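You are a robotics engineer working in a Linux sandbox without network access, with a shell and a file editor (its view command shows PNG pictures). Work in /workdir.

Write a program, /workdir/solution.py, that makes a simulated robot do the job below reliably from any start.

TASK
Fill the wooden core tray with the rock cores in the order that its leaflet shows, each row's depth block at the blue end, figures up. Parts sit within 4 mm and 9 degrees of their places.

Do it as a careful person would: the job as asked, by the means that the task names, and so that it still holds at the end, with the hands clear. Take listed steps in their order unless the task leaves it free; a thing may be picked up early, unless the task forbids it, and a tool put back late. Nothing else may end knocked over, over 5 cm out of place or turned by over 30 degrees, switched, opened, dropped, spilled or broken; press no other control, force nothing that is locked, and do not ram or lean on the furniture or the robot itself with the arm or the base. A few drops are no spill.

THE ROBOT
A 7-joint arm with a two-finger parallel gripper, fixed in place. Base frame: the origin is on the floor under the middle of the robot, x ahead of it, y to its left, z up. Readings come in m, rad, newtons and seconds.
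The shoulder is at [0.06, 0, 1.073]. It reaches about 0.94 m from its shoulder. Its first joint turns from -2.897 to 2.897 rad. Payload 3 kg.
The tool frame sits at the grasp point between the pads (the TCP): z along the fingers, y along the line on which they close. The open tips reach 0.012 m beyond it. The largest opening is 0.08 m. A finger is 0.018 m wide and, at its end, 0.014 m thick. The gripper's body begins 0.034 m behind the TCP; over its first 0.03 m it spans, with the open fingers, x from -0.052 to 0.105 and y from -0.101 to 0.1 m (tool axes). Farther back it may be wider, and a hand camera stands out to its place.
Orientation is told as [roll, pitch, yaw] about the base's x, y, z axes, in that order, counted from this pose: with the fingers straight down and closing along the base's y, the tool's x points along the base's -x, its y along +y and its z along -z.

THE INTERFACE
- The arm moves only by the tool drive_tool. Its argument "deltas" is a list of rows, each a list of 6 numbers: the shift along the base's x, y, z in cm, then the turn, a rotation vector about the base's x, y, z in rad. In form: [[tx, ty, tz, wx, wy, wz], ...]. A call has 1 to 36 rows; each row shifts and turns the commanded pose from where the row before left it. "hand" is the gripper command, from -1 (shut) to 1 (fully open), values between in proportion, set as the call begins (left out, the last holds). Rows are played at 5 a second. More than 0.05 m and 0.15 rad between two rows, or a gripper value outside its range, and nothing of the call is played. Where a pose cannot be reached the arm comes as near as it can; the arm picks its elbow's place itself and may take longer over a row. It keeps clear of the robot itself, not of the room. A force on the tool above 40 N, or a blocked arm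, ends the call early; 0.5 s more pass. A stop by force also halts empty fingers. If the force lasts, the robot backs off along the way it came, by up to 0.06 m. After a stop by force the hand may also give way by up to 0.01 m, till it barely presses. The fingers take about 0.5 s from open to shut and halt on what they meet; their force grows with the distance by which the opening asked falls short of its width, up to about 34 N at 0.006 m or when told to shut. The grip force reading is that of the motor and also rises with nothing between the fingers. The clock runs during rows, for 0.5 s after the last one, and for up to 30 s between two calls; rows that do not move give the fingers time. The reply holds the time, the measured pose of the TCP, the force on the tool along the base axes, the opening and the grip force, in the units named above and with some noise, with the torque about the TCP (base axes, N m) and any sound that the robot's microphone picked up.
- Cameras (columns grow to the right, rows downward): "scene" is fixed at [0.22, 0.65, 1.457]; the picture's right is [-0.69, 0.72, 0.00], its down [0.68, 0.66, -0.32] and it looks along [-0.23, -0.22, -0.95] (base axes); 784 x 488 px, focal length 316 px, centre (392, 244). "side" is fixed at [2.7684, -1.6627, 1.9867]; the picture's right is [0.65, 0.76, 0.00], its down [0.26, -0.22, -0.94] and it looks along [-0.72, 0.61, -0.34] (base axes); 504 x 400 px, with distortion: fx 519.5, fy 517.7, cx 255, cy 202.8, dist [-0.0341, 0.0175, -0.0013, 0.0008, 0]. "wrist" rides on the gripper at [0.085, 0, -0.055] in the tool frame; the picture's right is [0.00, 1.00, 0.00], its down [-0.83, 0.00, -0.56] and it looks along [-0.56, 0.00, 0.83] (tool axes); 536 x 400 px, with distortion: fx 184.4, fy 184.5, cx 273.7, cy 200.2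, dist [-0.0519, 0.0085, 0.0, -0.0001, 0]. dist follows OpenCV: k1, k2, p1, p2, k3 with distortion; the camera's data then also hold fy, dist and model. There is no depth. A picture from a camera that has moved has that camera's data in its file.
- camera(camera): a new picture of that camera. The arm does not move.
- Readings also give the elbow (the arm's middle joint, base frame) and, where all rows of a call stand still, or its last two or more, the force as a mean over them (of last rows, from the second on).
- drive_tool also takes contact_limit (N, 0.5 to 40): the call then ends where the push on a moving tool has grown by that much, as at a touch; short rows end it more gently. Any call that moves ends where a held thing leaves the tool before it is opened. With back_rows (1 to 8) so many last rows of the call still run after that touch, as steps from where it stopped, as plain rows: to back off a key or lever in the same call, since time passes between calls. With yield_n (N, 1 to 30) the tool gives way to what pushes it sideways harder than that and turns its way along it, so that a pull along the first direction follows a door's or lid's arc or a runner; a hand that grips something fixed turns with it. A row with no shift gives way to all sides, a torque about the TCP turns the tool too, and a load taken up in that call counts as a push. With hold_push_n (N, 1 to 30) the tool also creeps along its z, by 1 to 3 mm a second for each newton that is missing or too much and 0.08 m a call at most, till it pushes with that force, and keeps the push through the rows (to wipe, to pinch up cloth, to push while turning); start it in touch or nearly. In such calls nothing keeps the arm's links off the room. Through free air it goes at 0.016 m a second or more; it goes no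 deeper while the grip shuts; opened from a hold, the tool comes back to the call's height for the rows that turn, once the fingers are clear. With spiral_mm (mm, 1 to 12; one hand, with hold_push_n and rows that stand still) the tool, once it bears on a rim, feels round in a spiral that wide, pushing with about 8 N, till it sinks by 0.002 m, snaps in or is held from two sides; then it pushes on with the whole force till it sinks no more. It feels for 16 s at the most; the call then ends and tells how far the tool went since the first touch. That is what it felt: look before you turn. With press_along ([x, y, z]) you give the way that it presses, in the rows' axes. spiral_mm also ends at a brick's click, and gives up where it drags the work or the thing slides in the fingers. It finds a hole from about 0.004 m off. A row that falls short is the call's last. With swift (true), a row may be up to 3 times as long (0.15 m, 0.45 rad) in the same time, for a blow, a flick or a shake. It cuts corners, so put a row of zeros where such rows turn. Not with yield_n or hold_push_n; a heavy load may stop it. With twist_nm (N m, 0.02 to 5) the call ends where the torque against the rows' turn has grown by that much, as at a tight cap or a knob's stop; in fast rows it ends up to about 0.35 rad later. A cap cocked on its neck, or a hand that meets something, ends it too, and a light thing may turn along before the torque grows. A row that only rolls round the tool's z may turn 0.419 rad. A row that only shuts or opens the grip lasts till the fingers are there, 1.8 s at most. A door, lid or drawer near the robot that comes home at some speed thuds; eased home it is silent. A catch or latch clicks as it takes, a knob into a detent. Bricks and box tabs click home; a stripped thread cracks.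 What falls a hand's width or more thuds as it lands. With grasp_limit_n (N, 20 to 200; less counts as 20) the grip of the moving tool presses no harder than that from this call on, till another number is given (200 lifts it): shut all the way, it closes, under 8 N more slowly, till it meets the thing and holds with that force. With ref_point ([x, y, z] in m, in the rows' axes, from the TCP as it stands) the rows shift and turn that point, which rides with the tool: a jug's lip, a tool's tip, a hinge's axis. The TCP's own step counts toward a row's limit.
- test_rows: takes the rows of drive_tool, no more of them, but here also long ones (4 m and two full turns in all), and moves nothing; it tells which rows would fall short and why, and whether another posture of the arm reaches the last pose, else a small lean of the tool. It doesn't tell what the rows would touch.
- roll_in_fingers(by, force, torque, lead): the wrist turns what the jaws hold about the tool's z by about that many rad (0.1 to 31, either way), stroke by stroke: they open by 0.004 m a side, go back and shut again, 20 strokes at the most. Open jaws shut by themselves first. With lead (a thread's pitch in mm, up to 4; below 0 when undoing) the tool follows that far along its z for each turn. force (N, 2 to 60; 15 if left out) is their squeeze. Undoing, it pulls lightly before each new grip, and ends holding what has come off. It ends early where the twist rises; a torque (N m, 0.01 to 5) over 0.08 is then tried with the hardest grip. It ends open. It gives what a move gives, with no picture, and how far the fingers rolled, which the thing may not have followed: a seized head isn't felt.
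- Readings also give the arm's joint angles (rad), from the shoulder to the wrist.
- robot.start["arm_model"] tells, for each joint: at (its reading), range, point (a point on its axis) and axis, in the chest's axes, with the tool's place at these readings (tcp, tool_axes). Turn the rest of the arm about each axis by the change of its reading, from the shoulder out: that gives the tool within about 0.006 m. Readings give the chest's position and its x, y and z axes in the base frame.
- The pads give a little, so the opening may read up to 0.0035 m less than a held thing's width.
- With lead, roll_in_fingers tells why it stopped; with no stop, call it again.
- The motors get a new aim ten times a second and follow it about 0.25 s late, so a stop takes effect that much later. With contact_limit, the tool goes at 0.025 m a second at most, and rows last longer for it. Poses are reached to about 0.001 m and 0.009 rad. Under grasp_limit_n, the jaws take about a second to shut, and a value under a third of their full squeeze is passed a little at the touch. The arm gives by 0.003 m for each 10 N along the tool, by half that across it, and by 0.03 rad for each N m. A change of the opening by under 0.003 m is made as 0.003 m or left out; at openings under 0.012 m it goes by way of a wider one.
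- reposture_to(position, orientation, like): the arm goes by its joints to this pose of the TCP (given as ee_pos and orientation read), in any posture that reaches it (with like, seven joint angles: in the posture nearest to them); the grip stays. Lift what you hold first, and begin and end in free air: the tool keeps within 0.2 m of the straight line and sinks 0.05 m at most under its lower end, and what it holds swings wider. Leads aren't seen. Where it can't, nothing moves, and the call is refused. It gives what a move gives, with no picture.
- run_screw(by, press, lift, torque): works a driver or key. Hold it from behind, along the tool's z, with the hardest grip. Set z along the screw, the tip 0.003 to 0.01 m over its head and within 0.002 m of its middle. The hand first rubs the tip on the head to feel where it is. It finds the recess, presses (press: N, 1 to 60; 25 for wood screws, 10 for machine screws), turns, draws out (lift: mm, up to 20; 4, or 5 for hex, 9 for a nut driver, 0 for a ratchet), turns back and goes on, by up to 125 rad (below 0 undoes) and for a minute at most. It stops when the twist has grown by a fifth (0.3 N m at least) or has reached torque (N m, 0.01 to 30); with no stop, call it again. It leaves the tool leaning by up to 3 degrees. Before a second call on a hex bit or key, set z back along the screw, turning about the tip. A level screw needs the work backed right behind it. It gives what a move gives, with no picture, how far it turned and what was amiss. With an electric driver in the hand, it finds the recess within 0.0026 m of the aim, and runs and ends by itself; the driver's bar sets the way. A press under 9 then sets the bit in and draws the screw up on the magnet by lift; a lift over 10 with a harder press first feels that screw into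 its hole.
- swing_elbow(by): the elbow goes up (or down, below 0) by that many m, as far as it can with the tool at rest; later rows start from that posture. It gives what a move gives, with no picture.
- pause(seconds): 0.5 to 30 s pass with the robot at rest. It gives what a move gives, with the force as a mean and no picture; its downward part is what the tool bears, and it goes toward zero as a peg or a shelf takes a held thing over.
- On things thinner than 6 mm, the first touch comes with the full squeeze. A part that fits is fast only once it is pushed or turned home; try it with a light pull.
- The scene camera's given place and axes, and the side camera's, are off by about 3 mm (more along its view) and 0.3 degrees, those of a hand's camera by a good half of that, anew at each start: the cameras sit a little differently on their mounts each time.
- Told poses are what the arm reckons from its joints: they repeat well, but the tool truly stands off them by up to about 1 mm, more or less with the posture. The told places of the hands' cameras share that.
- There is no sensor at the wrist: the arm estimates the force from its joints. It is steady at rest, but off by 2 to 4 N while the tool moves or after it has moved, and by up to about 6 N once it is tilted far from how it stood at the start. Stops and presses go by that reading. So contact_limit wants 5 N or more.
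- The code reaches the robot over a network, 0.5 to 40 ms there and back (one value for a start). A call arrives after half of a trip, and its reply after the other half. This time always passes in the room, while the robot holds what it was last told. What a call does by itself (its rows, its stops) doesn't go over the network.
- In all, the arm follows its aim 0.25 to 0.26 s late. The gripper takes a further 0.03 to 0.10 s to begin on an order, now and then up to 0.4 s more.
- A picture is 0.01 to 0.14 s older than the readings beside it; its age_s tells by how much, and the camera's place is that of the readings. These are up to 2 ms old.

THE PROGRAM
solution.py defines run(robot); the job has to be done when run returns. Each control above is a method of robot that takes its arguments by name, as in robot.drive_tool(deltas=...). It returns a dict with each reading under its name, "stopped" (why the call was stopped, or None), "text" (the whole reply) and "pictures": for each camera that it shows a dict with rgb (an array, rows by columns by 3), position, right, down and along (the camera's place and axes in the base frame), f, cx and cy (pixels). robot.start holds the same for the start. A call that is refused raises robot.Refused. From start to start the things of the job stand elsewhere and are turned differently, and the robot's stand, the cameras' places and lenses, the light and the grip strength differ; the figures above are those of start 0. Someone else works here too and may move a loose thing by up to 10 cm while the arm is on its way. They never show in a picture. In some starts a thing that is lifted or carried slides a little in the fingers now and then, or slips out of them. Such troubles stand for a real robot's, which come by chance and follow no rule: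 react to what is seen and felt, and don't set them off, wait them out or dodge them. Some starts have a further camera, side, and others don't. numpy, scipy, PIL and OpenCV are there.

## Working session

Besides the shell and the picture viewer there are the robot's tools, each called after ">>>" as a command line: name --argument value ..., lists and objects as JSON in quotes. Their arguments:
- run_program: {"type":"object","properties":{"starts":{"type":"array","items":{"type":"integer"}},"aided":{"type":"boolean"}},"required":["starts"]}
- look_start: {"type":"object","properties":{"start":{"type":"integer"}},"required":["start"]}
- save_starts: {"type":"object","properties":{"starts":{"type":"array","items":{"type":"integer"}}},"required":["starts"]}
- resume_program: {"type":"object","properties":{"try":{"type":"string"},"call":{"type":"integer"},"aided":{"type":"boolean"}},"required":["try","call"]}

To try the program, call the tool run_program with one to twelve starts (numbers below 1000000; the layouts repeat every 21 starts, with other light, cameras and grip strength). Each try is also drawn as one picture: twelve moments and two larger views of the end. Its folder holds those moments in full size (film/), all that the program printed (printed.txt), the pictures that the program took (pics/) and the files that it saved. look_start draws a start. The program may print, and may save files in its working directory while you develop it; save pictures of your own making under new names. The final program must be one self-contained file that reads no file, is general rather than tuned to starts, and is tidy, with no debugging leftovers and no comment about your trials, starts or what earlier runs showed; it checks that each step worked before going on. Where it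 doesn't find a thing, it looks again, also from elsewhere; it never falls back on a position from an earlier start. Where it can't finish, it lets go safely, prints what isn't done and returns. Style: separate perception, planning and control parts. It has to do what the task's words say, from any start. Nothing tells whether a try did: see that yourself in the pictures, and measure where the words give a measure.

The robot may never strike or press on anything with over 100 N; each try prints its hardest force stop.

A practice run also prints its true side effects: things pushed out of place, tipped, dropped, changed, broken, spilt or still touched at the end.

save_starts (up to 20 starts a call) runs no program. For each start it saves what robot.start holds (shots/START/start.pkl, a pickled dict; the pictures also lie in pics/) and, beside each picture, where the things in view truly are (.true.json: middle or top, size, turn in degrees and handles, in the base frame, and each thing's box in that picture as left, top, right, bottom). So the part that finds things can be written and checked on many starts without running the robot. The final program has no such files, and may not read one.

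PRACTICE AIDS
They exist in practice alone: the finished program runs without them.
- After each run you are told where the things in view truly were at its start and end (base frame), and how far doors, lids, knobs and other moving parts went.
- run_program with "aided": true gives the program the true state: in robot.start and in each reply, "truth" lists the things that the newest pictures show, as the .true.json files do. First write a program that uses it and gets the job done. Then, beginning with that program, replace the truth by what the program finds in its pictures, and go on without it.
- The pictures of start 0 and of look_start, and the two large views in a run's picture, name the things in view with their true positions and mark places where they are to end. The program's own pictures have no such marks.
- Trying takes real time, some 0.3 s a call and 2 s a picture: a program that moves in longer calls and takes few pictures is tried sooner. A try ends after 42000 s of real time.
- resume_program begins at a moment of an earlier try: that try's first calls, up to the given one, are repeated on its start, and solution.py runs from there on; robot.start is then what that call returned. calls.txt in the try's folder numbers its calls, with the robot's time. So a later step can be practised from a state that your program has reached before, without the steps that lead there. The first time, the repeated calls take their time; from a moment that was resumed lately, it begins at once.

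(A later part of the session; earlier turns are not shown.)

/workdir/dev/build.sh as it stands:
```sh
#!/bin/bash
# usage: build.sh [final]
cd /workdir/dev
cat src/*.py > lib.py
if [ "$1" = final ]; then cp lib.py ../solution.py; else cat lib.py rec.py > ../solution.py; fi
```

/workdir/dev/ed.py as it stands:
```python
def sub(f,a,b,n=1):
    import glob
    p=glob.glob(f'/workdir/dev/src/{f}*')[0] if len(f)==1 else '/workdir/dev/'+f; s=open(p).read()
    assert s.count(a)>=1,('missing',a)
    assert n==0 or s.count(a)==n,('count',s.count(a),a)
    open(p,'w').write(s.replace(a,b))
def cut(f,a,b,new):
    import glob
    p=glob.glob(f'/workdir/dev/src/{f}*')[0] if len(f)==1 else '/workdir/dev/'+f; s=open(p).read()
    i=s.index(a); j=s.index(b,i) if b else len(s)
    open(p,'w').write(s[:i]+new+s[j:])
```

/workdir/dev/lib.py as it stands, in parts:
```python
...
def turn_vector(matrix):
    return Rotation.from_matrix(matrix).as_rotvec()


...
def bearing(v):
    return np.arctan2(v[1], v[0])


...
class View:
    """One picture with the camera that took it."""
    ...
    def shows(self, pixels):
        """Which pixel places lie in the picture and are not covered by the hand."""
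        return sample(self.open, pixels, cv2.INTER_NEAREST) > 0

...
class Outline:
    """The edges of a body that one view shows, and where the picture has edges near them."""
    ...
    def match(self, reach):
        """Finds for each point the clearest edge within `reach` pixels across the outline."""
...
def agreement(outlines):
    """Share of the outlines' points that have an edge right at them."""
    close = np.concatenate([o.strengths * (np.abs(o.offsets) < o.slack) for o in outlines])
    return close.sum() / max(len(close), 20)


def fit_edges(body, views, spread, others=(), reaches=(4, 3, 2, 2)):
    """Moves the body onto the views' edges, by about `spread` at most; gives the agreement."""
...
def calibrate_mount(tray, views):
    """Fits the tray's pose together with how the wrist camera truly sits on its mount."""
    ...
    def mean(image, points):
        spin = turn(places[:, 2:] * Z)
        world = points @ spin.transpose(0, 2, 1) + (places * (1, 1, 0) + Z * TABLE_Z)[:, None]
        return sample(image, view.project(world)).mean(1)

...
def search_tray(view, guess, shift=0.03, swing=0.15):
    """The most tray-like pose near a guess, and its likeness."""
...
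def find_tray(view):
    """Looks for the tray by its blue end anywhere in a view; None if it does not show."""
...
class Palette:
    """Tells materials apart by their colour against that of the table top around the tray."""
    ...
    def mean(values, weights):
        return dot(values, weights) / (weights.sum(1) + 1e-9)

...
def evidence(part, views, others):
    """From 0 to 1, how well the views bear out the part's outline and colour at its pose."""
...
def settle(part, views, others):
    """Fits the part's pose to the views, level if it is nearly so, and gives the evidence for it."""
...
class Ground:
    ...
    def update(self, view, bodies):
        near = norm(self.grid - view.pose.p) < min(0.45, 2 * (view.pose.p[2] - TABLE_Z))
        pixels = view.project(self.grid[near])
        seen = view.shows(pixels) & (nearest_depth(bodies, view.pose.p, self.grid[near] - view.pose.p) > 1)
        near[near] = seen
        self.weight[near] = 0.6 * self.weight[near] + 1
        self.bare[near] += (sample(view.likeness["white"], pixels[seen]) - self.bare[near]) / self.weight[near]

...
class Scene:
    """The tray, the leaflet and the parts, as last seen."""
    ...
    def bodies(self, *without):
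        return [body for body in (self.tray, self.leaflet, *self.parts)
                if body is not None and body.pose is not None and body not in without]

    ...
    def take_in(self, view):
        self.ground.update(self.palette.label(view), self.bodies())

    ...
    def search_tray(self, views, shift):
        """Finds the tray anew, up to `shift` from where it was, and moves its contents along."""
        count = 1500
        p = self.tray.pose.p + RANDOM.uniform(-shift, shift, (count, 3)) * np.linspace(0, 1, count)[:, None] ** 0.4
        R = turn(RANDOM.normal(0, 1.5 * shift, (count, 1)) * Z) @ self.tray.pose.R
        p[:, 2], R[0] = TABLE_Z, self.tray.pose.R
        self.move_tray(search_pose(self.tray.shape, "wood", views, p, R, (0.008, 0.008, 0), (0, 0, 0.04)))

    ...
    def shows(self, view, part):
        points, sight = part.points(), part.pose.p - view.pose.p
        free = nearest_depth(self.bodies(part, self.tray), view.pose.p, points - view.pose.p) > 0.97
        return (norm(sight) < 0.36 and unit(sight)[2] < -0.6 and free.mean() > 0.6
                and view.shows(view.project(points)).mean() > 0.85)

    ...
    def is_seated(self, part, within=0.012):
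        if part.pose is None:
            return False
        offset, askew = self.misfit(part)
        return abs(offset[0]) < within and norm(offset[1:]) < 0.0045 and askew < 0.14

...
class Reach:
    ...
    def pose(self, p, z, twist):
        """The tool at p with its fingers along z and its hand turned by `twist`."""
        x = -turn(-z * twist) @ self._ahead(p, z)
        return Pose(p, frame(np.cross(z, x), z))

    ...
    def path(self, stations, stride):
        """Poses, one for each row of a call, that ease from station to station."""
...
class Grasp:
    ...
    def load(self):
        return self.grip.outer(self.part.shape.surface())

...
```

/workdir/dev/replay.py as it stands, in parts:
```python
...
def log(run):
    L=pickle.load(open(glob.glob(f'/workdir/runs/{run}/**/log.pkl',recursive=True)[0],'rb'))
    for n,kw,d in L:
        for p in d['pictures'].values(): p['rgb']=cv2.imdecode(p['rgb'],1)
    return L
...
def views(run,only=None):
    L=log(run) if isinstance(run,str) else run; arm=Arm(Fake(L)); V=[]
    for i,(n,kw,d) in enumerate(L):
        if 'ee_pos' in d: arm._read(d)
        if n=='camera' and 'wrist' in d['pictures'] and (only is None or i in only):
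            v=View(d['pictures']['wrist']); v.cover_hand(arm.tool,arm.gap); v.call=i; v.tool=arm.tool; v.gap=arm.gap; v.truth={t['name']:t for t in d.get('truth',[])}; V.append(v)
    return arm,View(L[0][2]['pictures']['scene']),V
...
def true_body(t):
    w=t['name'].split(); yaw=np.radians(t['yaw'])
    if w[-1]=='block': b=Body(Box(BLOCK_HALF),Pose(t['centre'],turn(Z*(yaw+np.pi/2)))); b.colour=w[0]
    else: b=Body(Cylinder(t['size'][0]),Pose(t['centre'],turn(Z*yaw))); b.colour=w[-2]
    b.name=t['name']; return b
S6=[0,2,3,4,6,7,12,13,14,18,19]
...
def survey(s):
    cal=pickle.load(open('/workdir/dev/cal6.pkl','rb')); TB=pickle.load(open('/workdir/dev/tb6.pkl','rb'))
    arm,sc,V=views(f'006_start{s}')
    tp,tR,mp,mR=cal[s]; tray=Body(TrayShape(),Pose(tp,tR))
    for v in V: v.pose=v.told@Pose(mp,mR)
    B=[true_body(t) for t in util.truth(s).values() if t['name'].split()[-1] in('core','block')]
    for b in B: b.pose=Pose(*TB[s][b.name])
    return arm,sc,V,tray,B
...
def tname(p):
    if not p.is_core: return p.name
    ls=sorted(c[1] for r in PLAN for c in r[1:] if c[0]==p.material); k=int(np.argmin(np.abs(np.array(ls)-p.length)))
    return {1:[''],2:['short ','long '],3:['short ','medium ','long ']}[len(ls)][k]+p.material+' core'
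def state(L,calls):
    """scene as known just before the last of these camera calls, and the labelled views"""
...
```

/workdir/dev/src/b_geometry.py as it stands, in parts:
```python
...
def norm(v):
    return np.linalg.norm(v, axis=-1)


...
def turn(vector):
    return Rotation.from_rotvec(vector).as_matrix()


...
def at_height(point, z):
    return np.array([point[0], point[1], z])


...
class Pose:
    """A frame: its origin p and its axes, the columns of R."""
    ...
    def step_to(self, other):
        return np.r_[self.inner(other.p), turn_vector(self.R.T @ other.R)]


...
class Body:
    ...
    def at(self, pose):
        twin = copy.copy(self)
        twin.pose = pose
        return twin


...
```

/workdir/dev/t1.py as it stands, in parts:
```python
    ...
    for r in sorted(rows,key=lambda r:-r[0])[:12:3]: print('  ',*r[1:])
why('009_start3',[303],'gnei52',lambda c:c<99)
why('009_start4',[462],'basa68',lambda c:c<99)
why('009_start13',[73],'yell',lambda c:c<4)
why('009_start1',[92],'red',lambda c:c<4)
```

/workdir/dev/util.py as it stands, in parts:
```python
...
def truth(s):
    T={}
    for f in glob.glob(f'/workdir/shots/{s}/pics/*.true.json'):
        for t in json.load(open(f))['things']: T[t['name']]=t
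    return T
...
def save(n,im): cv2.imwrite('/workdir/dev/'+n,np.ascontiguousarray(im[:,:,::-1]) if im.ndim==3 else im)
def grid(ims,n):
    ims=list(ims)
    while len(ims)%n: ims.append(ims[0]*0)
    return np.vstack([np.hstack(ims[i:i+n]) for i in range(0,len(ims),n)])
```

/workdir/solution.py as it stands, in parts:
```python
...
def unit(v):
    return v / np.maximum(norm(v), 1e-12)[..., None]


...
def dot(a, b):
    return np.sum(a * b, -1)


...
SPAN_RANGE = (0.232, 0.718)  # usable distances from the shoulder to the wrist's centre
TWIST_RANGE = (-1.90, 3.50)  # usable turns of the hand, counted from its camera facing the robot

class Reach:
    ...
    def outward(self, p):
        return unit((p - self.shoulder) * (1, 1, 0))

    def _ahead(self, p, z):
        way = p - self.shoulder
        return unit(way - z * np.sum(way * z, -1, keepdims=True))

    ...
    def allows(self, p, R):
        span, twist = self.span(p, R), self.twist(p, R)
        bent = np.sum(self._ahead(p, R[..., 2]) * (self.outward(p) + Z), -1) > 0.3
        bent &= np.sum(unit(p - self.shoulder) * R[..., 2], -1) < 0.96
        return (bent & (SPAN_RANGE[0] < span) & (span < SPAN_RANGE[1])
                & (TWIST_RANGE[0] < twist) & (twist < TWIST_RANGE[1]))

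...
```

```bash
cd /workdir/dev && ./build.sh; for s in 1 3 4 13; do grep -h "calib" ../runs/009_start$s/dbg.txt; done; python -c "
import pickle,numpy as np
from lib import *
c=pickle.load(open('cal6.pkl','rb'))
for s,(tp,tR,mp,mR) in c.items(): print(s,np.round(tp,4),round(np.degrees(bearing(tR[:,0])),2),np.round(mp*1000,1),np.round(np.degrees(turn_vector(mR)),2))
"
```

```text
[12] calib 0.9067000150680542 [-1.1, -1.4, 0.1] [0.3427, 0.414, 0.7391] -44.8258
[12] calib 0.9611999988555908 [-1.4, -0.6, -0.1] [0.6345, 0.0505, 0.7391] -89.8983
[12] calib 0.7364000082015991 [-0.0, 0.0, 4.0] [0.6617, 0.2368, 0.7397] -44.8554
[12] calib 0.9065999984741211 [-2.7, -0.8, 0.1] [0.3426, 0.4142, 0.7393] -44.9585
0 [0.4136 0.4844 0.74  ] -44.87 [-0.1 -3.1 -1.5] [-0.05 -0.17 -0.07]
2 [0.3429 0.484  0.7395] -45.02 [ 0.2 -1.7 -1.7] [-0.12 -0.18 -0.03]
3 [0.6344 0.0353 0.7396] -89.9 [-1.7 -0.3 -0.7] [-0.01 -0.03 -0.03]
4 [0.6616 0.2369 0.7397] -44.94 [0.2 0.  3.9] [ 0.07 -0.07 -0.04]
6 [0.484  0.4136 0.7389] -44.98 [-1.4  0.2  1. ] [-0.1  -0.03  0.2 ]
7 [0.5352 0.0842 0.7394] -89.96 [-1.1 -1.7 -1.4] [-0.   -0.04  0.  ]
12 [ 0.5342 -0.0504  0.7391] -89.97 [-0.1 -2.6 -1.7] [ 0.14 -0.07 -0.19]
13 [0.3425 0.4142 0.7393] -44.99 [-2.6 -0.7  0.1] [-0.17  0.11  0.06]
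14 [ 0.4842 -0.3431  0.7401] -135.03 [-1.6 -1.2  1.5] [0.04 0.19 0.12]
18 [ 0.5847 -0.0502  0.7391] -90.01 [0.1 0.3 1.3] [ 0.07  0.15 -0.11]
19 [0.6851 0.0348 0.7393] -89.99 [-0.4 -0.5  3.5] [-0.02 -0.01  0.08]
```

```bash
cd /workdir/dev && cat > t5.py <<'E'
from replay import *
L=log('009_start4')
calls=[i for i,(n,kw,d) in enumerate(L[:14]) if n=='camera' and 'wrist' in d['pictures']][:5]
print(calls)
arm,sc,V=views(L,calls)
S=Scene(); S.tray.pose=find_tray(sc); print(S.tray.pose.p,np.degrees(bearing(S.tray.pose.R[:,0])))
S.palette=Palette(S.tray,V)
for v in V: S.take_in(v)
g=S.tray.pose
for k in range(4):
    S.tray.pose=g
    for v in V: v.pose=v.told
    S.search_tray(V,0.02); print('search',S.tray.pose.p,np.degrees(bearing(S.tray.pose.R[:,0])))
    m,f=calibrate_mount(S.tray,V); print(f,S.tray.pose.p,np.degrees(bearing(S.tray.pose.R[:,0])),m.p*1000,np.degrees(turn_vector(m.R)))
print([t for t in L[calls[0]][2]['truth'] if 'tray' in t['name']])
ims=[]
for v in V:
    im=cv2.resize(v.rgb.astype(np.uint8),None,fx=1.3,fy=1.3,interpolation=cv2.INTER_CUBIC)
    o=Outline(v,S.tray).match(2)
    for p,of,s in zip(o.pixels,o.offsets,o.strengths): cv2.circle(im,tuple(np.round(((p+.5)*1.3-.5)*16).astype(int).tolist()),10,(0,255,0) if abs(of)<.8 and s>.5 else (255,0,0),-1,cv2.LINE_AA,4)
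    ims.append(im); print(agreement([o]), L[v.call][2]['pictures']['wrist'].get('age_s'), L[v.call][2]['clock']-L[v.call-1][2]['clock'], np.round(1000*(np.array(L[v.call][2]['ee_pos'])-L[v.call-1][2]['ee_pos']),2))
util.save('o.png',util.grid(ims,3))
E
python t5.py
```

```text
[3, 5, 7, 10, 12]
[0.6556975  0.23994983 0.74      ] -44.987777893706394
search [0.66349776 0.23443658 0.74      ] -44.97580384187313
0.72978085 [0.66171471 0.23679791 0.73976018] -44.84757467199432 [-0.01091188  0.07888932  3.839143  ] [ 0.08279534 -0.00755961 -0.12214551]
search [0.66358129 0.23460215 0.74      ] -45.047979005769605
0.7291807 [0.66171064 0.23678943 0.73977677] -44.84752521894145 [1.08157812e-03 8.56228344e-02 3.81960818e+00] [ 0.08432727 -0.01002336 -0.12318418]
search [0.66351478 0.23464647 0.74      ] -44.92477144223151
0.7339623 [0.66169999 0.23680824 0.73969026] -44.84991222540175 [-0.02062133  0.04445592  3.91736527] [ 0.08072069 -0.00530901 -0.11992298]
search [0.66327546 0.23446689 0.74      ] -44.99062378020377
0.73516023 [0.66169915 0.23681734 0.73968888] -44.85301394899236 [-0.0362522   0.04295775  3.92502825] [ 0.07947212 -0.00422557 -0.11409188]
[]Traceback (most recent call last):
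  File "/workdir/dev/t5.py", line 21, in <module>
    ims.append(im); print(agreement([o]), L[v.call][2]['pictures']['wrist'].get('age_s'), L[v.call][2]['clock']-L[v.call-1][2]['clock'], np.round(1000*(np.array(L[v.call][2]['ee_pos'])-L[v.call-1][2]['ee_pos']),2))
                                                                                          ~~~~~~~~~~~~^^^^^^^^^
KeyError: 'clock'
```

```bash
cd /workdir/dev && sed -i "s/, L\[v.call\]\[2\]\['clock'\].*$/)/" t5.py && python t5.py | tail -6
```

```text
[]
0.7289157 0.021
0.6781609 0.039
0.7079646 0.047
0.7784959 0.046
0.7630208 0.02
```

View /workdir/dev/o.png

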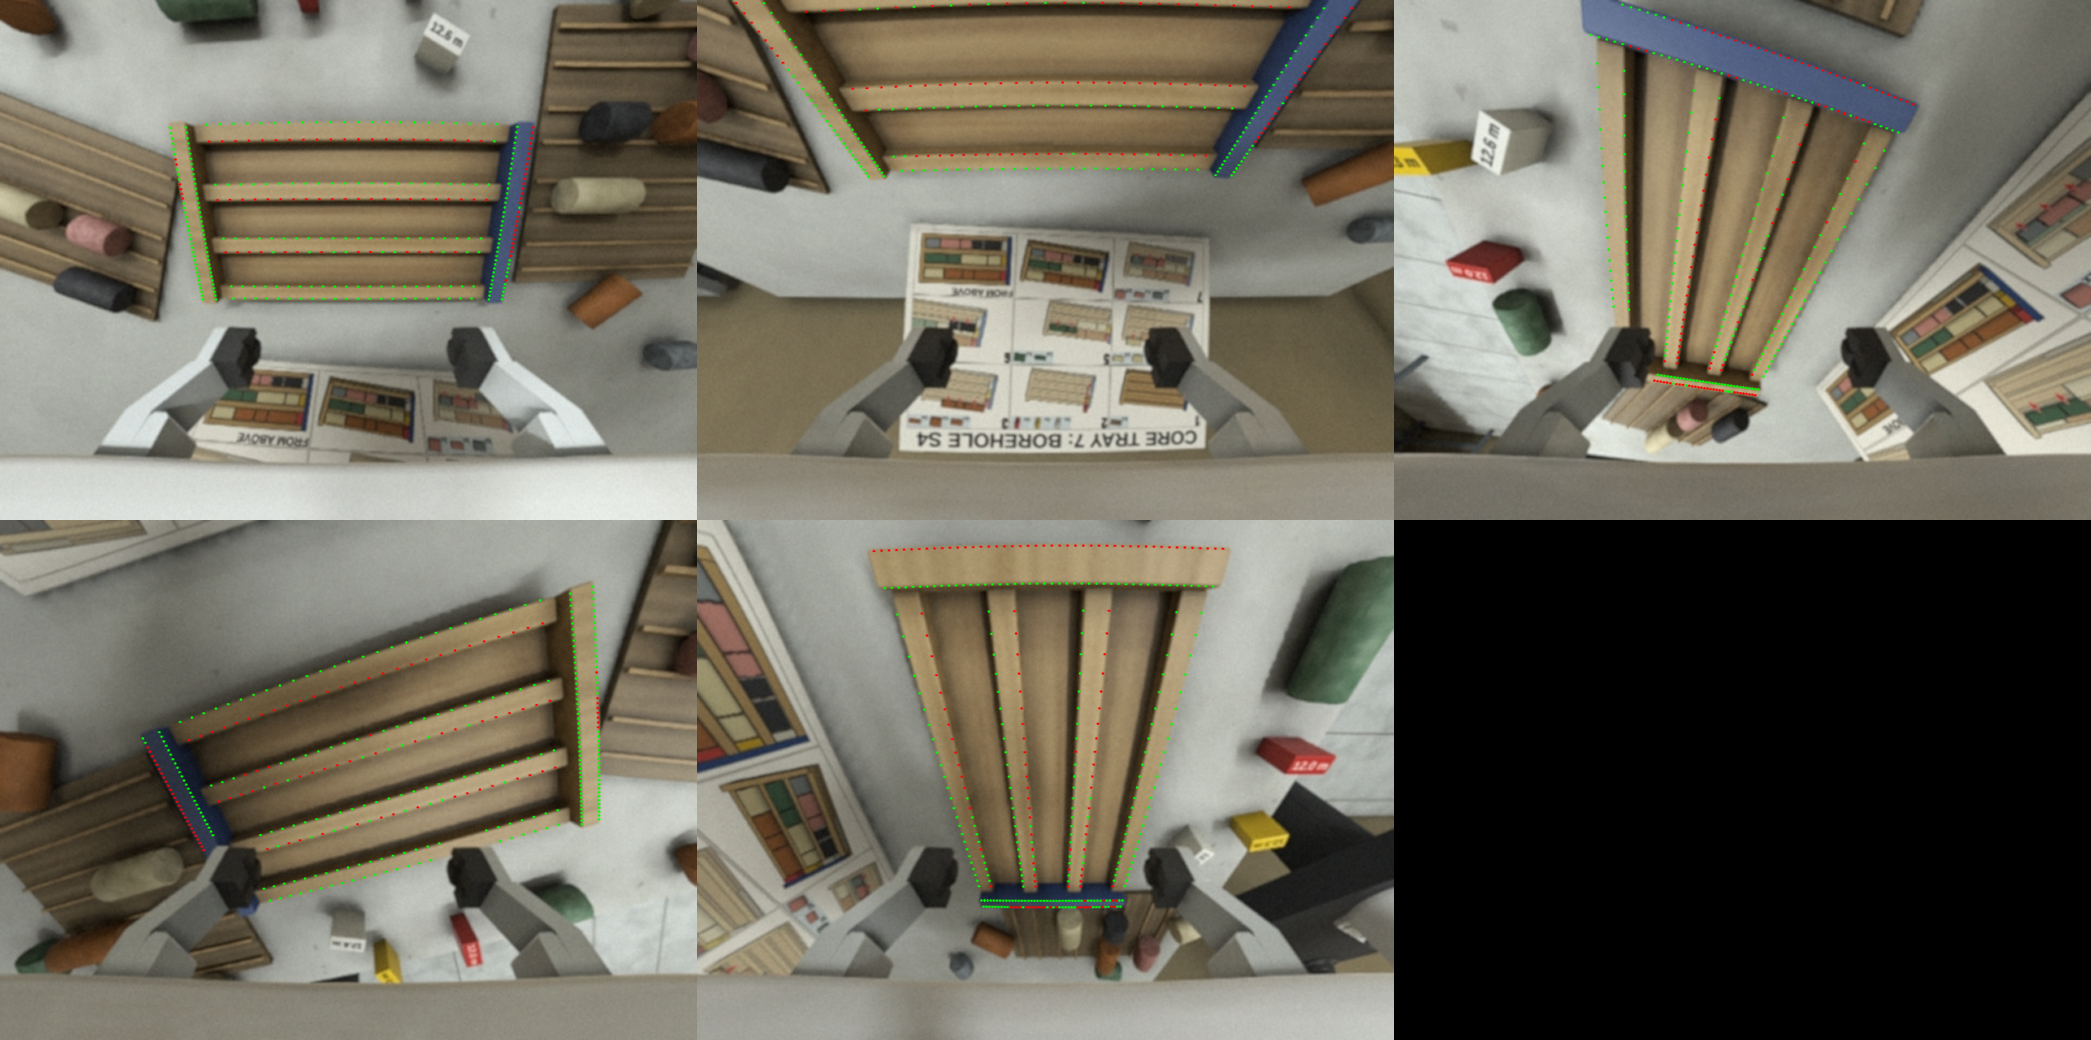

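```bash
cd /workdir/dev && for s in 1 3 4 13; do echo == $s; grep -h "held\|left the" ../runs/009_start$s/dbg.txt | grep -v short | cut -c1-150; done
```

```text
== 1
[38]   held True 0.00 0.96 [2.4, 0.6, -14.1, -0.1, -7.3, 0.2] err [-2.3, -0.1, 14.1] err [0.1, 0.6, 0.1]
[54] SETBACK the red depth block left the fingers
[230]   held True 0.96 0.96 [-0.0, 0.3, -0.1, 0.2, -13.9, -0.1] err [-0.1, -0.0, 0.6] err [-0.1, 0.3, 0.4]
[247]   held True 0.93 0.96 [-0.5, 0.3, -0.8, 0.0, 14.5, 0.6] err [0.6, -0.1, -0.6] err [0.1, 0.3, -1.3]
[264]   held True 0.89 0.92 [0.8, 0.6, 1.0, 0.0, -43.5, -0.1] err [-0.6, 0.4, -1.3] err [0.2, 1.0, -0.3]
[281]   held True 0.89 0.95 [-0.4, 0.3, -0.5, -0.0, 33.8, -0.3] err [-0.9, -0.0, -0.2] err [-1.3, 0.3, -0.7]
[298]   held True 0.78 0.88 [-0.2, 0.3, -0.8, -0.0, 17.7, -2.6] err [-0.4, -0.2, -0.7] err [-0.6, 0.1, -1.5]
[324]   held True 0.66 0.69 [1.3, 0.4, 1.0, -0.0, -48.1, 1.2] err [0.1, 0.6, 0.2] err [1.4, 1.0, 1.1]
[341]   held True 0.63 0.70 [-0.9, 0.4, -1.6, -0.0, 15.7, -2.1] err [0.4, -0.1, 0.4] err [-0.5, 0.4, -1.2]
[358]   held True 0.94 0.93 [-1.2, 0.3, -0.7, -0.0, -10.1, 0.9] err [-0.0, 0.0, -0.8] err [-1.3, 0.3, -1.5]
[375]   held True 0.84 0.89 [0.0, 0.6, 0.3, 0.0, -14.8, -1.6] err [-0.0, 0.5, -0.6] err [-0.0, 1.1, -0.3]
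[392]   held True 0.68 0.70 [0.8, 0.2, 0.9, -0.0, -30.0, 0.4] err [0.1, 0.6, -0.6] err [0.9, 0.9, 0.3]
[409]   held True 0.84 0.88 [1.6, 0.6, 2.0, 0.0, -140.5, -0.6] err [-0.0, -0.2, -1.3] err [1.7, 0.4, 0.5]
[426]   held True 0.42 0.91 [-1.0, 0.6, -7.5, -0.0, 48.1, -1.1] err [-0.5, 0.5, 5.1] err [-1.4, 1.1, -2.4]
[443]   held True 0.75 0.91 [-0.8, 0.6, -2.1, -0.0, 69.9, -0.3] err [0.4, -0.5, 0.6] err [-0.3, 0.1, -1.6]
[460]   held True 0.78 0.86 [0.9, 0.4, 0.3, 0.0, -26.4, -1.9] err [-0.6, -0.6, 0.6] err [0.4, -0.2, 1.0]
[478]   held True 0.75 0.76 [-1.0, 0.5, -0.4, -0.0, 23.2, -1.2] err [-0.5, 0.0, -1.2] err [-1.5, 0.5, -1.6]
== 3
[38]   held True 1.00 1.00 [-0.3, 0.1, 0.4, -0.2, -23.0, -0.2] err [-1.0, -0.8, -1.4] err [-1.2, -0.7, -1.0]
[55]   held True 0.74 0.98 [0.5, -0.1, 1.4, -1.2, -16.3, -0.8] err [-1.5, -0.3, -2.1] err [-1.0, -0.3, -0.6]
[72]   held True 0.96 0.97 [-0.7, -0.0, -0.0, -0.1, -10.8, -0.2] err [-0.1, -0.9, -0.7] err [-0.8, -0.9, -0.7]
[89]   held True 0.80 0.80 [-0.4, 0.3, -1.0, 0.0, 6.1, 2.4] err [-0.8, -1.2, -0.9] err [-1.2, -0.9, -1.9]
[106]   held True 0.92 0.91 [2.2, -0.1, 3.2, 0.0, -152.8, 0.0] err [-0.8, -0.6, -1.9] err [1.5, -0.7, 1.1]
[123]   held True 0.52 0.76 [-0.0, -0.1, -3.1, -0.0, -10.3, 0.1] err [-1.2, -0.7, 2.7] err [-1.2, -0.8, -0.4]
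[140]   held True 0.79 0.82 [-1.1, 0.2, -1.4, 0.0, 21.8, 0.4] err [-0.3, -0.2, -0.1] err [-1.3, -0.0, -1.5]
[157]   held True 0.68 0.78 [4.8, -0.3, 5.3, -0.0, -212.0, 0.2] err [-0.3, -0.9, 0.0] err [5.6, -1.2, 4.3]
[174]   held True 0.56 0.75 [1.2, 0.3, -0.7, 0.0, 8.4, 4.7] err [-1.3, -0.3, -0.1] err [-0.1, -0.0, -0.8]
[209]   held True 0.84 0.90 [1.1, 0.2, 2.0, -0.0, -82.1, 0.0] err [-0.8, -0.2, -1.1] err [0.4, -0.0, 0.9]
[226]   held True 0.88 0.86 [-1.4, -0.0, -0.6, -0.0, 21.0, -3.5] err [-0.8, 0.0, -0.7] err [-2.2, -0.0, -1.4]
[243]   held True 0.67 0.69 [-0.8, -0.0, -1.1, -0.0, 20.2, -0.3] err [-0.4, -0.5, -0.5] err [-1.2, -0.5, -1.6]
[260]   held True 0.87 0.85 [-1.1, -0.1, -0.9, -0.0, -7.3, 0.4] err [-0.7, -0.3, -0.7] err [-1.8, -0.4, -1.6]
[277]   held True 0.86 0.83 [1.3, 0.1, 1.9, -0.0, -120.6, 0.4] err [-0.4, -0.5, -0.7] err [1.0, -0.4, 1.1]
[294]   held True 0.85 0.82 [-1.7, -0.0, -1.2, -0.0, 30.1, -2.5] err [0.1, -0.8, -0.4] err [-1.5, -0.8, -1.6]
== 4
[38]   held True 0.68 0.98 [0.6, -0.4, 1.5, -0.4, -33.0, -0.3] err [-0.6, -0.3, -1.4] err [0.1, -0.6, 0.1]
[55]   held True 0.89 0.94 [0.3, -0.5, 1.0, -0.4, -38.7, -0.5] err [-0.1, 0.2, -1.1] err [0.2, -0.3, -0.1]
[72]   held True 0.66 0.95 [2.0, -0.6, 0.8, -0.7, -13.4, -0.2] err [-0.2, 0.7, 0.5] err [1.9, 0.1, 1.3]
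[78]   held True 0.95 0.94 [0.2, -0.1, 0.0, -0.6, 14.4, -0.5] err [1.9, -0.2, 1.9] err [2.0, -0.3, 2.0]
[96]   held True 0.44 0.95 [1.7, -0.3, -4.6, 0.6, -15.1, 0.6] err [0.7, 0.1, 6.2] err [2.4, -0.2, 1.5]
[102]   held True 0.93 0.92 [-0.3, -0.1, -0.5, 0.9, -3.3, 0.8] err [2.7, -0.3, 1.9] err [2.4, -0.4, 1.4]
[108]   held True 0.92 0.92 [-0.3, 0.2, -0.5, 0.6, 0.7, 0.7] err [2.2, -0.0, 1.5] err [1.9, 0.2, 1.0]
[132]   held True 0.89 0.96 [1.1, -0.3, 0.6, -1.3, -27.2, -0.7] err [0.7, 0.0, 0.3] err [1.9, -0.3, 0.8]
[149]   held True 0.38 0.97 [1.6, -0.6, -4.5, -0.3, -25.1, 0.0] err [0.4, 0.0, 5.7] err [2.1, -0.6, 1.2]
[155]   held True 0.94 0.94 [0.1, 0.0, 0.4, 0.2, 7.7, 0.4] err [2.0, 0.0, 1.7] err [2.1, 0.0, 2.2]
[172]   held True 0.45 0.97 [1.5, -0.4, -4.6, 1.2, -13.9, 0.9] err [0.7, -0.3, 6.2] err [2.2, -0.8, 1.6]
[178]   held True 0.94 0.94 [-0.1, -0.2, 0.4, 0.6, -1.1, 0.6] err [1.5, -0.4, 0.9] err [1.4, -0.6, 1.3]
[195]   held True 0.49 0.95 [1.7, -0.1, -4.2, 0.1, -17.6, 0.1] err [0.3, 0.2, 6.2] err [2.1, 0.0, 2.0]
[218]   held True 0.74 0.74 [-0.7, -0.3, -1.1, 0.0, 15.0, 3.6] err [0.1, 0.6, 0.4] err [-0.6, 0.3, -0.7]
[235]   held True 0.26 0.88 [2.4, -0.4, -8.0, 0.1, -42.3, -4.6] err [-2.9, 0.2, 7.3] err [-0.5, -0.2, -0.7]
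[252]   held True 0.73 0.95 [2.5, -0.6, 3.9, -0.0, -152.4, 0.2] err [-0.4, -0.0, -1.0] err [2.5, -0.6, 2.5]
[272]   held True 0.89 0.91 [2.9, -0.6, 3.8, -0.0, -163.1, 0.2] err [-0.4, 0.4, -1.5] err [2.9, -0.1, 1.8]
[289]   held True 0.45 0.86 [0.7, -0.3, -2.4, -0.0, -95.7, 0.1] err [2.0, -0.2, 5.4] err [3.0, -0.5, 2.7]
[306]   held True 0.73 0.87 [-0.6, -0.5, -0.9, 0.0, 37.8, 0.3] err [-0.6, 0.1, 0.6] err [-1.3, -0.4, -0.4]
[345]   held True 0.67 0.85 [-0.4, -0.5, -2.3, 0.0, 71.0, 0.2] err [0.9, 0.1, 1.9] err [0.6, -0.4, -0.3]
[362]   held True 0.58 0.00 [2.4, -0.0, -4.1, 0.1, -434.8, -0.6] err [-0.7, -0.1, 0.5] err [0.1, -0.1, -4.0]
[379]   held True 0.71 0.70 [0.7, -0.5, 0.1, 0.0, -1.9, -2.8] err [1.0, 0.5, 1.3] err [1.7, 0.0, 1.5]
[416]   held True 0.94 0.89 [-1.1, -0.1, -0.9, 0.0, 17.3, 0.0] err [-0.1, -0.1, 0.1] err [-1.2, -0.1, -0.8]
[433]   held True 0.92 0.91 [-0.8, -0.3, -0.4, 0.0, 21.2, 2.0] err [0.1, 0.8, -0.9] err [-0.6, 0.5, -1.3]
[484]   held True 0.88 0.85 [-0.6, -0.2, -0.1, 0.0, -59.2, -0.3] err [-0.6, 0.2, -0.7] err [-1.2, -0.1, -0.7]
[501]   held True 0.85 0.88 [2.0, -0.5, 2.5, 0.0, -145.5, -0.1] err [0.0, 0.2, -0.3] err [2.4, -0.2, 1.9]
[518]   held True 0.76 0.80 [-1.3, -0.1, -2.8, 0.1, 58.8, 2.7] err [1.2, 0.4, 1.7] err [-0.1, 0.2, -1.1]
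[536]   held True 0.79 0.83 [-0.8, -0.4, -0.5, -0.0, 27.4, -1.3] err [0.2, -0.1, -0.7] err [-0.6, -0.5, -1.2]
[553]   held True 0.60 0.82 [-1.3, -0.3, -3.7, -0.0, 74.0, -1.4] err [0.9, -0.5, 2.7] err [-0.3, -0.7, -1.1]
== 13
[37] SETBACK the yellow depth block left the fingers
[213] SETBACK the red depth block left the fingers
[371]   held True 0.97 0.97 [0.9, -0.1, 0.7, -0.2, -4.7, -0.3] err [-0.3, 0.3, -0.4] err [0.6, 0.2, 0.3]
[388]   held True 0.93 0.90 [-0.4, 0.2, 0.3, -0.0, -17.4, 0.1] err [-0.6, -0.3, -0.1] err [-0.9, -0.1, 0.3]
[405]   held True 0.56 0.93 [-0.4, -0.2, -2.7, -0.0, -5.4, -0.4] err [-1.6, 0.4, 1.0] err [-2.0, 0.2, -1.7]
[430]   held True 0.91 0.91 [-1.1, 0.2, -1.4, 0.0, 22.6, 0.2] err [-0.8, -0.7, -0.1] err [-1.8, -0.5, -1.5]
[453]   held True 0.61 0.81 [-0.1, 0.4, -2.2, 0.0, 55.9, 0.7] err [-1.0, -0.2, 1.3] err [-1.0, 0.2, -1.0]
[470]   held True 0.64 0.64 [-1.0, -0.0, -0.6, -0.0, 14.2, -0.9] err [-0.5, 0.0, -0.6] err [-1.5, 0.0, -1.2]
[487]   held True 0.65 0.75 [0.1, 0.3, -1.5, 0.0, 12.4, 3.7] err [-0.5, 0.0, 0.6] err [-0.3, 0.3, -0.9]
[504]   held True 0.89 0.91 [0.9, 0.1, 0.7, -0.0, -49.5, 0.1] err [-0.8, 0.2, 0.5] err [0.2, 0.3, 1.3]
[521]   held True 0.80 0.89 [0.9, 0.3, 0.1, -0.0, -19.4, 2.2] err [-0.9, 0.1, -0.2] err [-0.0, 0.4, -0.1]
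[538]   held True 0.70 0.95 [1.5, 0.4, -2.4, -0.0, -41.3, 0.8] err [-1.1, -0.3, 3.3] err [0.5, 0.0, 0.9]
[555]   held True 0.84 0.97 [1.8, 0.5, 3.3, -0.0, -127.1, 0.1] err [-1.4, 0.3, -2.0] err [0.6, 0.8, 1.2]
[572]   held True 0.60 0.91 [-0.3, -0.0, -2.5, -0.0, -51.1, 0.1] err [-0.5, 0.5, 2.1] err [-0.8, 0.5, -0.4]
[589]   held True 0.84 0.89 [-1.2, 0.1, -1.5, -0.0, 43.6, -0.4] err [-0.9, 0.0, 0.8] err [-2.1, 0.1, -0.8]
[607]   held True 0.84 0.87 [-1.3, 0.3, -1.0, 0.0, 25.4, 0.5] err [-0.5, -0.3, -0.5] err [-1.7, -0.0, -1.6]
[622] SETBACK the 52 mm gneiss core left the fingers
[639]   held True 0.66 0.77 [0.3, 0.4, -0.8, -0.0, -25.7, 1.9] err [-0.9, -0.2, 0.7] err [-0.6, 0.2, -0.0]
```

```bash
cd /workdir/dev && python -c "
import util
for n,t in util.truth(4).items():
    if not n.endswith('core'): print(t)
"; tail -c 1500 ../runs/009_start1/printed.txt; ls ../runs/009_start1
```

```text
{'name': 'red depth block', 'centre': [0.54, 0.06, 0.759], 'size': [0.036, 0.018, 0.038], 'yaw': -135.0, 'tilt': 0, 'foot_top_z': [0.74, 0.778], 'box': [563, 161, 590, 184]}
{'name': 'yellow depth block', 'centre': [0.466, 0.117, 0.759], 'size': [0.036, 0.018, 0.038], 'yaw': 59.0, 'tilt': 0, 'foot_top_z': [0.74, 0.778], 'box': [547, 198, 573, 219]}
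{'name': 'white depth block', 'centre': [0.494, 0.183, 0.759], 'size': [0.036, 0.018, 0.038], 'yaw': 109.0, 'tilt': 0, 'foot_top_z': [0.74, 0.778], 'box': [512, 190, 537, 211]}
Setback: the red depth block left the fingers.
Setback: the hand met something on its way to the red depth block.
Setback: the white depth block is not where it was.
calls.txt
dbg.txt
film
film.png
log.pkl
pics
printed.txt
solution.py
```

```bash
cd /workdir/dev
python - <<'E'
from ed import *
sub('h','''        bent = np.sum(self._ahead(p, R[..., 2]) * (self.outward(p) + Z), -1) > 0.3
        bent &= np.sum(unit(p - self.shoulder) * R[..., 2], -1) < 0.96
''','''        bent = dot(self._ahead(p, R[..., 2]), self.outward(p)) > 0.1
        bent &= dot(unit(p - self.shoulder), R[..., 2]) < 0.975
''')
sub('h','(-1.90, 3.50)','(-2.0, 3.58)')
E
./build.sh; cat t4.py; sed -n '/^def run/,$p' ../runs/010_start2/solution.py | tail -40
```

```text
from lib import *
import pickle,re
sh,out=pickle.load(open('../runs/010_start2/reach.pkl','rb')); R=Reach(sh)
for sg in (1,-1):
  print('sg',sg,'camera z',round(out[0 if sg==1 else 1][3][-1][1][2,0],2))
  for r in sorted({o[0] for o in out}):
    l=[]
    for o in out:
        if o[0]==r and o[2]==sg:
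            m=re.search(r'\(row (\d+): ([^;]*)',o[4]); real=(int(m[1])-3)*5 if m else 60
            w='' if not m else 'B' if 'body' in m[2] else 'S' if 'stretch' in m[2] else 'j'+''.join(re.findall(r'\d',m[2].split('at')[0]))
            ok=[R.allows(*q) for q in o[3][1:]]+[False]; l.append('%2d%-4s%2d'%(real,w,(ok.index(False)-1)*5))
    print('%.2f'%r,'|'.join(l))
def run(robot):
    job = Job(robot)
    job.fill()
def run(robot):
    arm=Arm(robot); R=arm.reach; out=[]
    o=R.outward(arm.tool.p); b=bearing(o)
    arm.move(R.pose(arm.tool.p,-Z,.8))
    def test(poses):
        leg=[arm.tool]+poses
        rows=[np.r_[100*(b.p-a.p),turn_vector(b.R@a.R.T)].tolist() for a,b in itertools.pairwise(leg)]
        return robot.test_rows(deltas=rows)
    for r in (.3,.36,.42,.5,.58,.66,.74):
        p=at_height(R.shoulder+r*o,.765)
        for tw in (-1.9,-1.57,-1.05,-.52,0,.52,1.05,1.57,2.09,2.62,3.14,3.5):
            P=R.pose(p,-Z,tw)
            for sg in (1,-1):
                poses=[R.between(arm.tool,P,.5),P]+[Pose(p,P.R@turn(Y*sg*a)) for a in np.radians(np.arange(5,61,5))]
                t=test(poses); out.append((r,tw,sg,[(q.p,q.R) for q in poses],t['text']))
    import pickle; pickle.dump((R.shoulder,out),open('reach.pkl','wb'))
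```

```bash
cd /workdir/dev && python t4.py
```

```text
sg 1 camera z 0.87
0.30 60     0|60    60|60    60|60    60|60    60|60    60|60    60|60    60|60     0|55B    0|35j5   0|15j46  0
0.36 60    60|60    60|60    60|60    60|60    60|60    60|60    60|60    60|60    60|60    60|40j5  35|50B   10
0.42 60    60|60    60|60    60|60    60|60    60|60    60|60    60|60    60|60    60|60    60|45j5  40|55j25 10
0.50 60    60|60    60|60    60|60    60|60    60|60    60|60    60|60    60|60    60|60    60|50j5  45|60    10
0.58 60    60|60    60|60    60|60    60|60    55|60    60|60    60|60    60|60    60|60    60|55j5  45|60    15
0.66 60    60|60    60|60    60|40S   40|40S   35|40S   40|60    60|60    60|60    60|60    60|55j5  50|60    15
0.74 60    60|60    60|30S   25|20S   15|15S   15|20S   15|30S   25|60    60|60    60|60    60|60    50|60    15
sg -1 camera z -0.87
0.30 60     5|55B   25|60     0|35B    0|35j5   0|60     0|60     0|60    60|60    60|60    60|60    60|60    60
0.36 60     5|60    30|55B   50|50j57 55|40j5  35|60    60|60    60|60    60|60    60|60    60|60    60|60    60
0.42 60     5|60    35|60    60|55B   60|45j5  40|60    60|60    60|60    60|60    60|60    60|60    60|60    60
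0.50 60    10|60    45|60    60|60    60|50j5  45|60    60|60    60|60    60|60    60|60    60|60    60|60    60
0.58 60    10|60    55|60    60|60    60|55j5  45|60    60|60    60|60    60|60    60|60    60|60    55|60    60
0.66 60    15|60    60|60    60|60    60|55j5  50|60    60|60    60|60    60|60    60|40S   40|35S   35|40S   35
0.74 40j7  15|60    60|60    60|60    60|60    50|60    60|60    60|60    60|30S   25|20S   15|15S   15|20S   15
```

```bash
cd /workdir/dev && cat > t6.py <<'E'
from replay import *
for s in S6:
    arm,sc,V,tray,B=survey(s)
    out=[]
    for v in V[:5]:
        g=v.tones[...,0]; 
        a=np.hypot(*[cv2.Sobel(g,-1,k,1-k,scale=.125) for k in (0,1)])
        h=cv2.GaussianBlur(g,(0,0),1.5); b=np.hypot(*[cv2.Sobel(h,-1,k,1-k,scale=.125) for k in (0,1)])
        m=(b>np.percentile(b[v.open>0],95))&(a>=.95*cv2.dilate(a,np.ones((3,3))))&(v.open>0)
        r=np.median(a[m]/b[m]); sig=1.5/np.sqrt(r*r-1)
        n=np.median(np.abs(v.tones-cv2.GaussianBlur(v.tones,(0,0),1.5))[v.open>0],0)
        out.append([sig,np.median(a[m]),np.median(b[m]),*n,np.median(v.rgb)])
    print(s,np.round(np.mean(out,0),4))
E
python t6.py; python - <<'E'
import sys; sys.path.insert(0,'/workdir/dev')
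import os; os.chdir('/workdir/dev')
from replay import *
o=[]
for s in range(21):
    v=View(util.load(s)['pictures']['wrist']); g=v.tones[...,0]
    a=np.hypot(*[cv2.Sobel(g,-1,k,1-k,scale=.125) for k in (0,1)])
    h=cv2.GaussianBlur(g,(0,0),1.5); b=np.hypot(*[cv2.Sobel(h,-1,k,1-k,scale=.125) for k in (0,1)])
    m=(b>np.percentile(b[v.open>0],95))&(a>=.95*cv2.dilate(a,np.ones((3,3))))&(v.open>0)
    r=np.median(a[m]/b[m]); o.append('%d:%.2f'%(s,1.5/np.sqrt(r*r-1)))
print(*o)
E
```

```text
0 [9.874e-01 3.273e-01 1.775e-01 1.010e-02 4.800e-03 4.500e-03 1.578e+02]
2 [7.309e-01 4.696e-01 2.004e-01 1.350e-02 6.300e-03 5.900e-03 1.302e+02]
3 [8.451e-01 3.976e-01 1.883e-01 8.200e-03 3.200e-03 2.700e-03 1.440e+02]
4 [1.184e+00 3.003e-01 1.790e-01 1.140e-02 5.600e-03 5.000e-03 1.258e+02]
6 [9.506e-01 3.570e-01 1.810e-01 8.000e-03 4.000e-03 3.600e-03 1.074e+02]
7 [8.590e-01 3.954e-01 1.955e-01 1.280e-02 6.200e-03 5.700e-03 1.128e+02]
12 [8.258e-01 4.245e-01 1.961e-01 1.430e-02 6.700e-03 5.600e-03 1.284e+02]
13 [9.392e-01 3.556e-01 1.842e-01 1.480e-02 7.400e-03 7.200e-03 1.196e+02]
14 [9.078e-01 3.820e-01 1.919e-01 1.110e-02 5.300e-03 4.400e-03 1.206e+02]
18 [7.980e-01 4.315e-01 1.923e-01 8.600e-03 3.800e-03 3.700e-03 1.240e+02]
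19 [1.0611e+00 3.1480e-01 1.7140e-01 1.4500e-02 7.3000e-03 6.5000e-03
 1.2120e+02]
0:0.96 1:0.80 2:0.70 3:0.81 4:1.11 5:0.89 6:0.90 7:0.80 8:0.79 9:0.88 10:0.81 11:0.70 12:0.75 13:0.90 14:0.86 15:0.96 16:0.79 17:0.95 18:0.73 19:1.02 20:0.70
```

```bash
cd /workdir/dev && cat > bench.py <<'E'
from replay import *
import sys,collections,lib
def cases(runs,step=5):
    for run in runs:
        L=log(run); calls=[i for i,(n,kw,d) in enumerate(L) if i>28 and n=='camera' and 'state' in d.get('notes',{}) and 'held' not in d['notes']]
        tr={}; hist={}
        for i,(n,kw,d) in enumerate(L): tr.update({t['name']:t for t in d.get('truth',[])}); hist[i]=dict(tr)
        for c in calls[::max(1,len(calls)//step)]+calls[-3:]:
            S,V=state(L,[c]); ok=[]
            for p in S.parts:
                t=hist[c].get(tname(p))
                if t and t['tilt']<3 and (p.is_core or t['size'][2]>.0375):
                    p.pose=true_body(t).pose
                    if tname(p) in V[0].truth: ok.append(p)
            yield run,c,S,V[0],[p for p in ok if S.shows(V[0],p) and norm(p.pose.p-V[0].pose.p)<.27]
def bench(fns,runs=('009_start1','009_start3','009_start4','009_start13'),step=14,show=3):
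    rng=np.random.default_rng(1); E=collections.defaultdict(list)
    for run,c,S,v,P in cases(runs,step):
        for p in P:
            st=Pose(p.pose.p+rng.normal(0,.001,3)*(1,1,.5),turn(Z*rng.normal(0,.02))@p.pose.R)
            kind=('tray' if S.is_seated(p) else 'free')+('core' if p.is_core else 'block')
            for k,fn in fns.items():
                t=p.at(st); e=fn(S,t,[v],S.bodies(p),p); d=p.pose.step_to(t.pose)
                E[kind,k].append((*(d[:3]*1000),np.degrees(norm(d[4:])),e,int(run.split('start')[1]),c,S.parts.index(p)))
    for key in sorted(E):
        a=np.array(E[key]); w=np.argsort(-np.abs(a[:,0]))[:show]
        print(*key,len(a),'mean',np.round(a[:,:3].mean(0),1),'rms',np.round(np.sqrt((a[:,:4]**2).mean(0)),2),'max',np.round(np.abs(a[:,:4]).max(0),1),'ev',np.round(np.percentile(a[:,4],[0,5,50]),2),[(int(r[5]),int(r[6]),int(r[7]),round(float(r[0]),1)) for r in a[w]])
    return E
if __name__=='__main__':
    def flat(S,t,V,O,p):
        t.pose=Pose(at_height(t.pose.p,p.pose.p[2]-.0005),t.pose.R); fit_edges(t,V,np.array([.003,.003,0,0,0,.1]),O); return evidence(t,V,O)
    bench({'old':lambda S,t,V,O,p:settle(t,V,O),'flat':flat})
E
time python bench.py
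```

```text
freeblock flat 16 mean [-0.  -0.3 -0.5] rms [0.62 1.07 0.5  0.89] max [1.4 3.3 0.5 2.8] ev [0.46 0.63 0.89] [(13, 30, 0, 1.4), (1, 30, 2, -0.8), (13, 30, 1, -0.8)]
freeblock old 16 mean [ 0.  -0.1 -0.6] rms [0.6  1.21 2.05 0.76] max [1.4 3.3 4.2 2.3] ev [0.45 0.71 0.89] [(13, 30, 0, 1.4), (3, 49, 1, -1.2), (13, 30, 2, 0.8)]
freecore flat 60 mean [-0.4 -0.3 -0.5] rms [0.74 0.63 0.5  0.59] max [2.9 1.7 0.5 2.3] ev [0.45 0.58 0.86] [(13, 320, 4, -2.9), (13, 107, 6, -1.4), (3, 307, 15, -1.3)]
freecore old 60 mean [-0.2 -0.4 -0.1] rms [1.17 0.96 1.48 0.58] max [3.1 2.8 3.8 2.2] ev [0.46 0.61 0.88] [(4, 227, 6, 3.1), (13, 248, 12, 3.1), (13, 320, 4, -3.1)]
trayblock flat 46 mean [ 0.1 -0.  -0.5] rms [0.73 0.91 0.5  1.74] max [1.8 3.4 0.5 7.4] ev [0.42 0.51 0.84] [(1, 140, 0, 1.8), (4, 564, 0, 1.6), (13, 418, 2, -1.5)]
trayblock old 46 mean [0.3 0.  1.7] rms [1.13 1.49 2.21 1.99] max [2.9 4.1 5.5 7.6] ev [0.44 0.62 0.89] [(4, 491, 2, 2.9), (1, 433, 2, 2.4), (4, 227, 1, 2.3)]
traycore flat 141 mean [-0.1 -0.  -0.5] rms [0.83 0.73 0.5  1.11] max [2.6 2.3 0.5 4.9] ev [0.44 0.55 0.76] [(1, 433, 7, 2.6), (3, 321, 11, 2.5), (13, 652, 9, -2.1)]
traycore old 141 mean [-0.4  0.2  2.9] rms [1.9  1.78 3.34 0.68] max [5.5 4.6 9.2 4.6] ev [0.57 0.67 0.89] [(13, 652, 9, -5.5), (13, 652, 14, -5.1), (13, 652, 4, -5.0)]
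real	0m14.821s
user	0m14.703s
sys	0m0.296s
```

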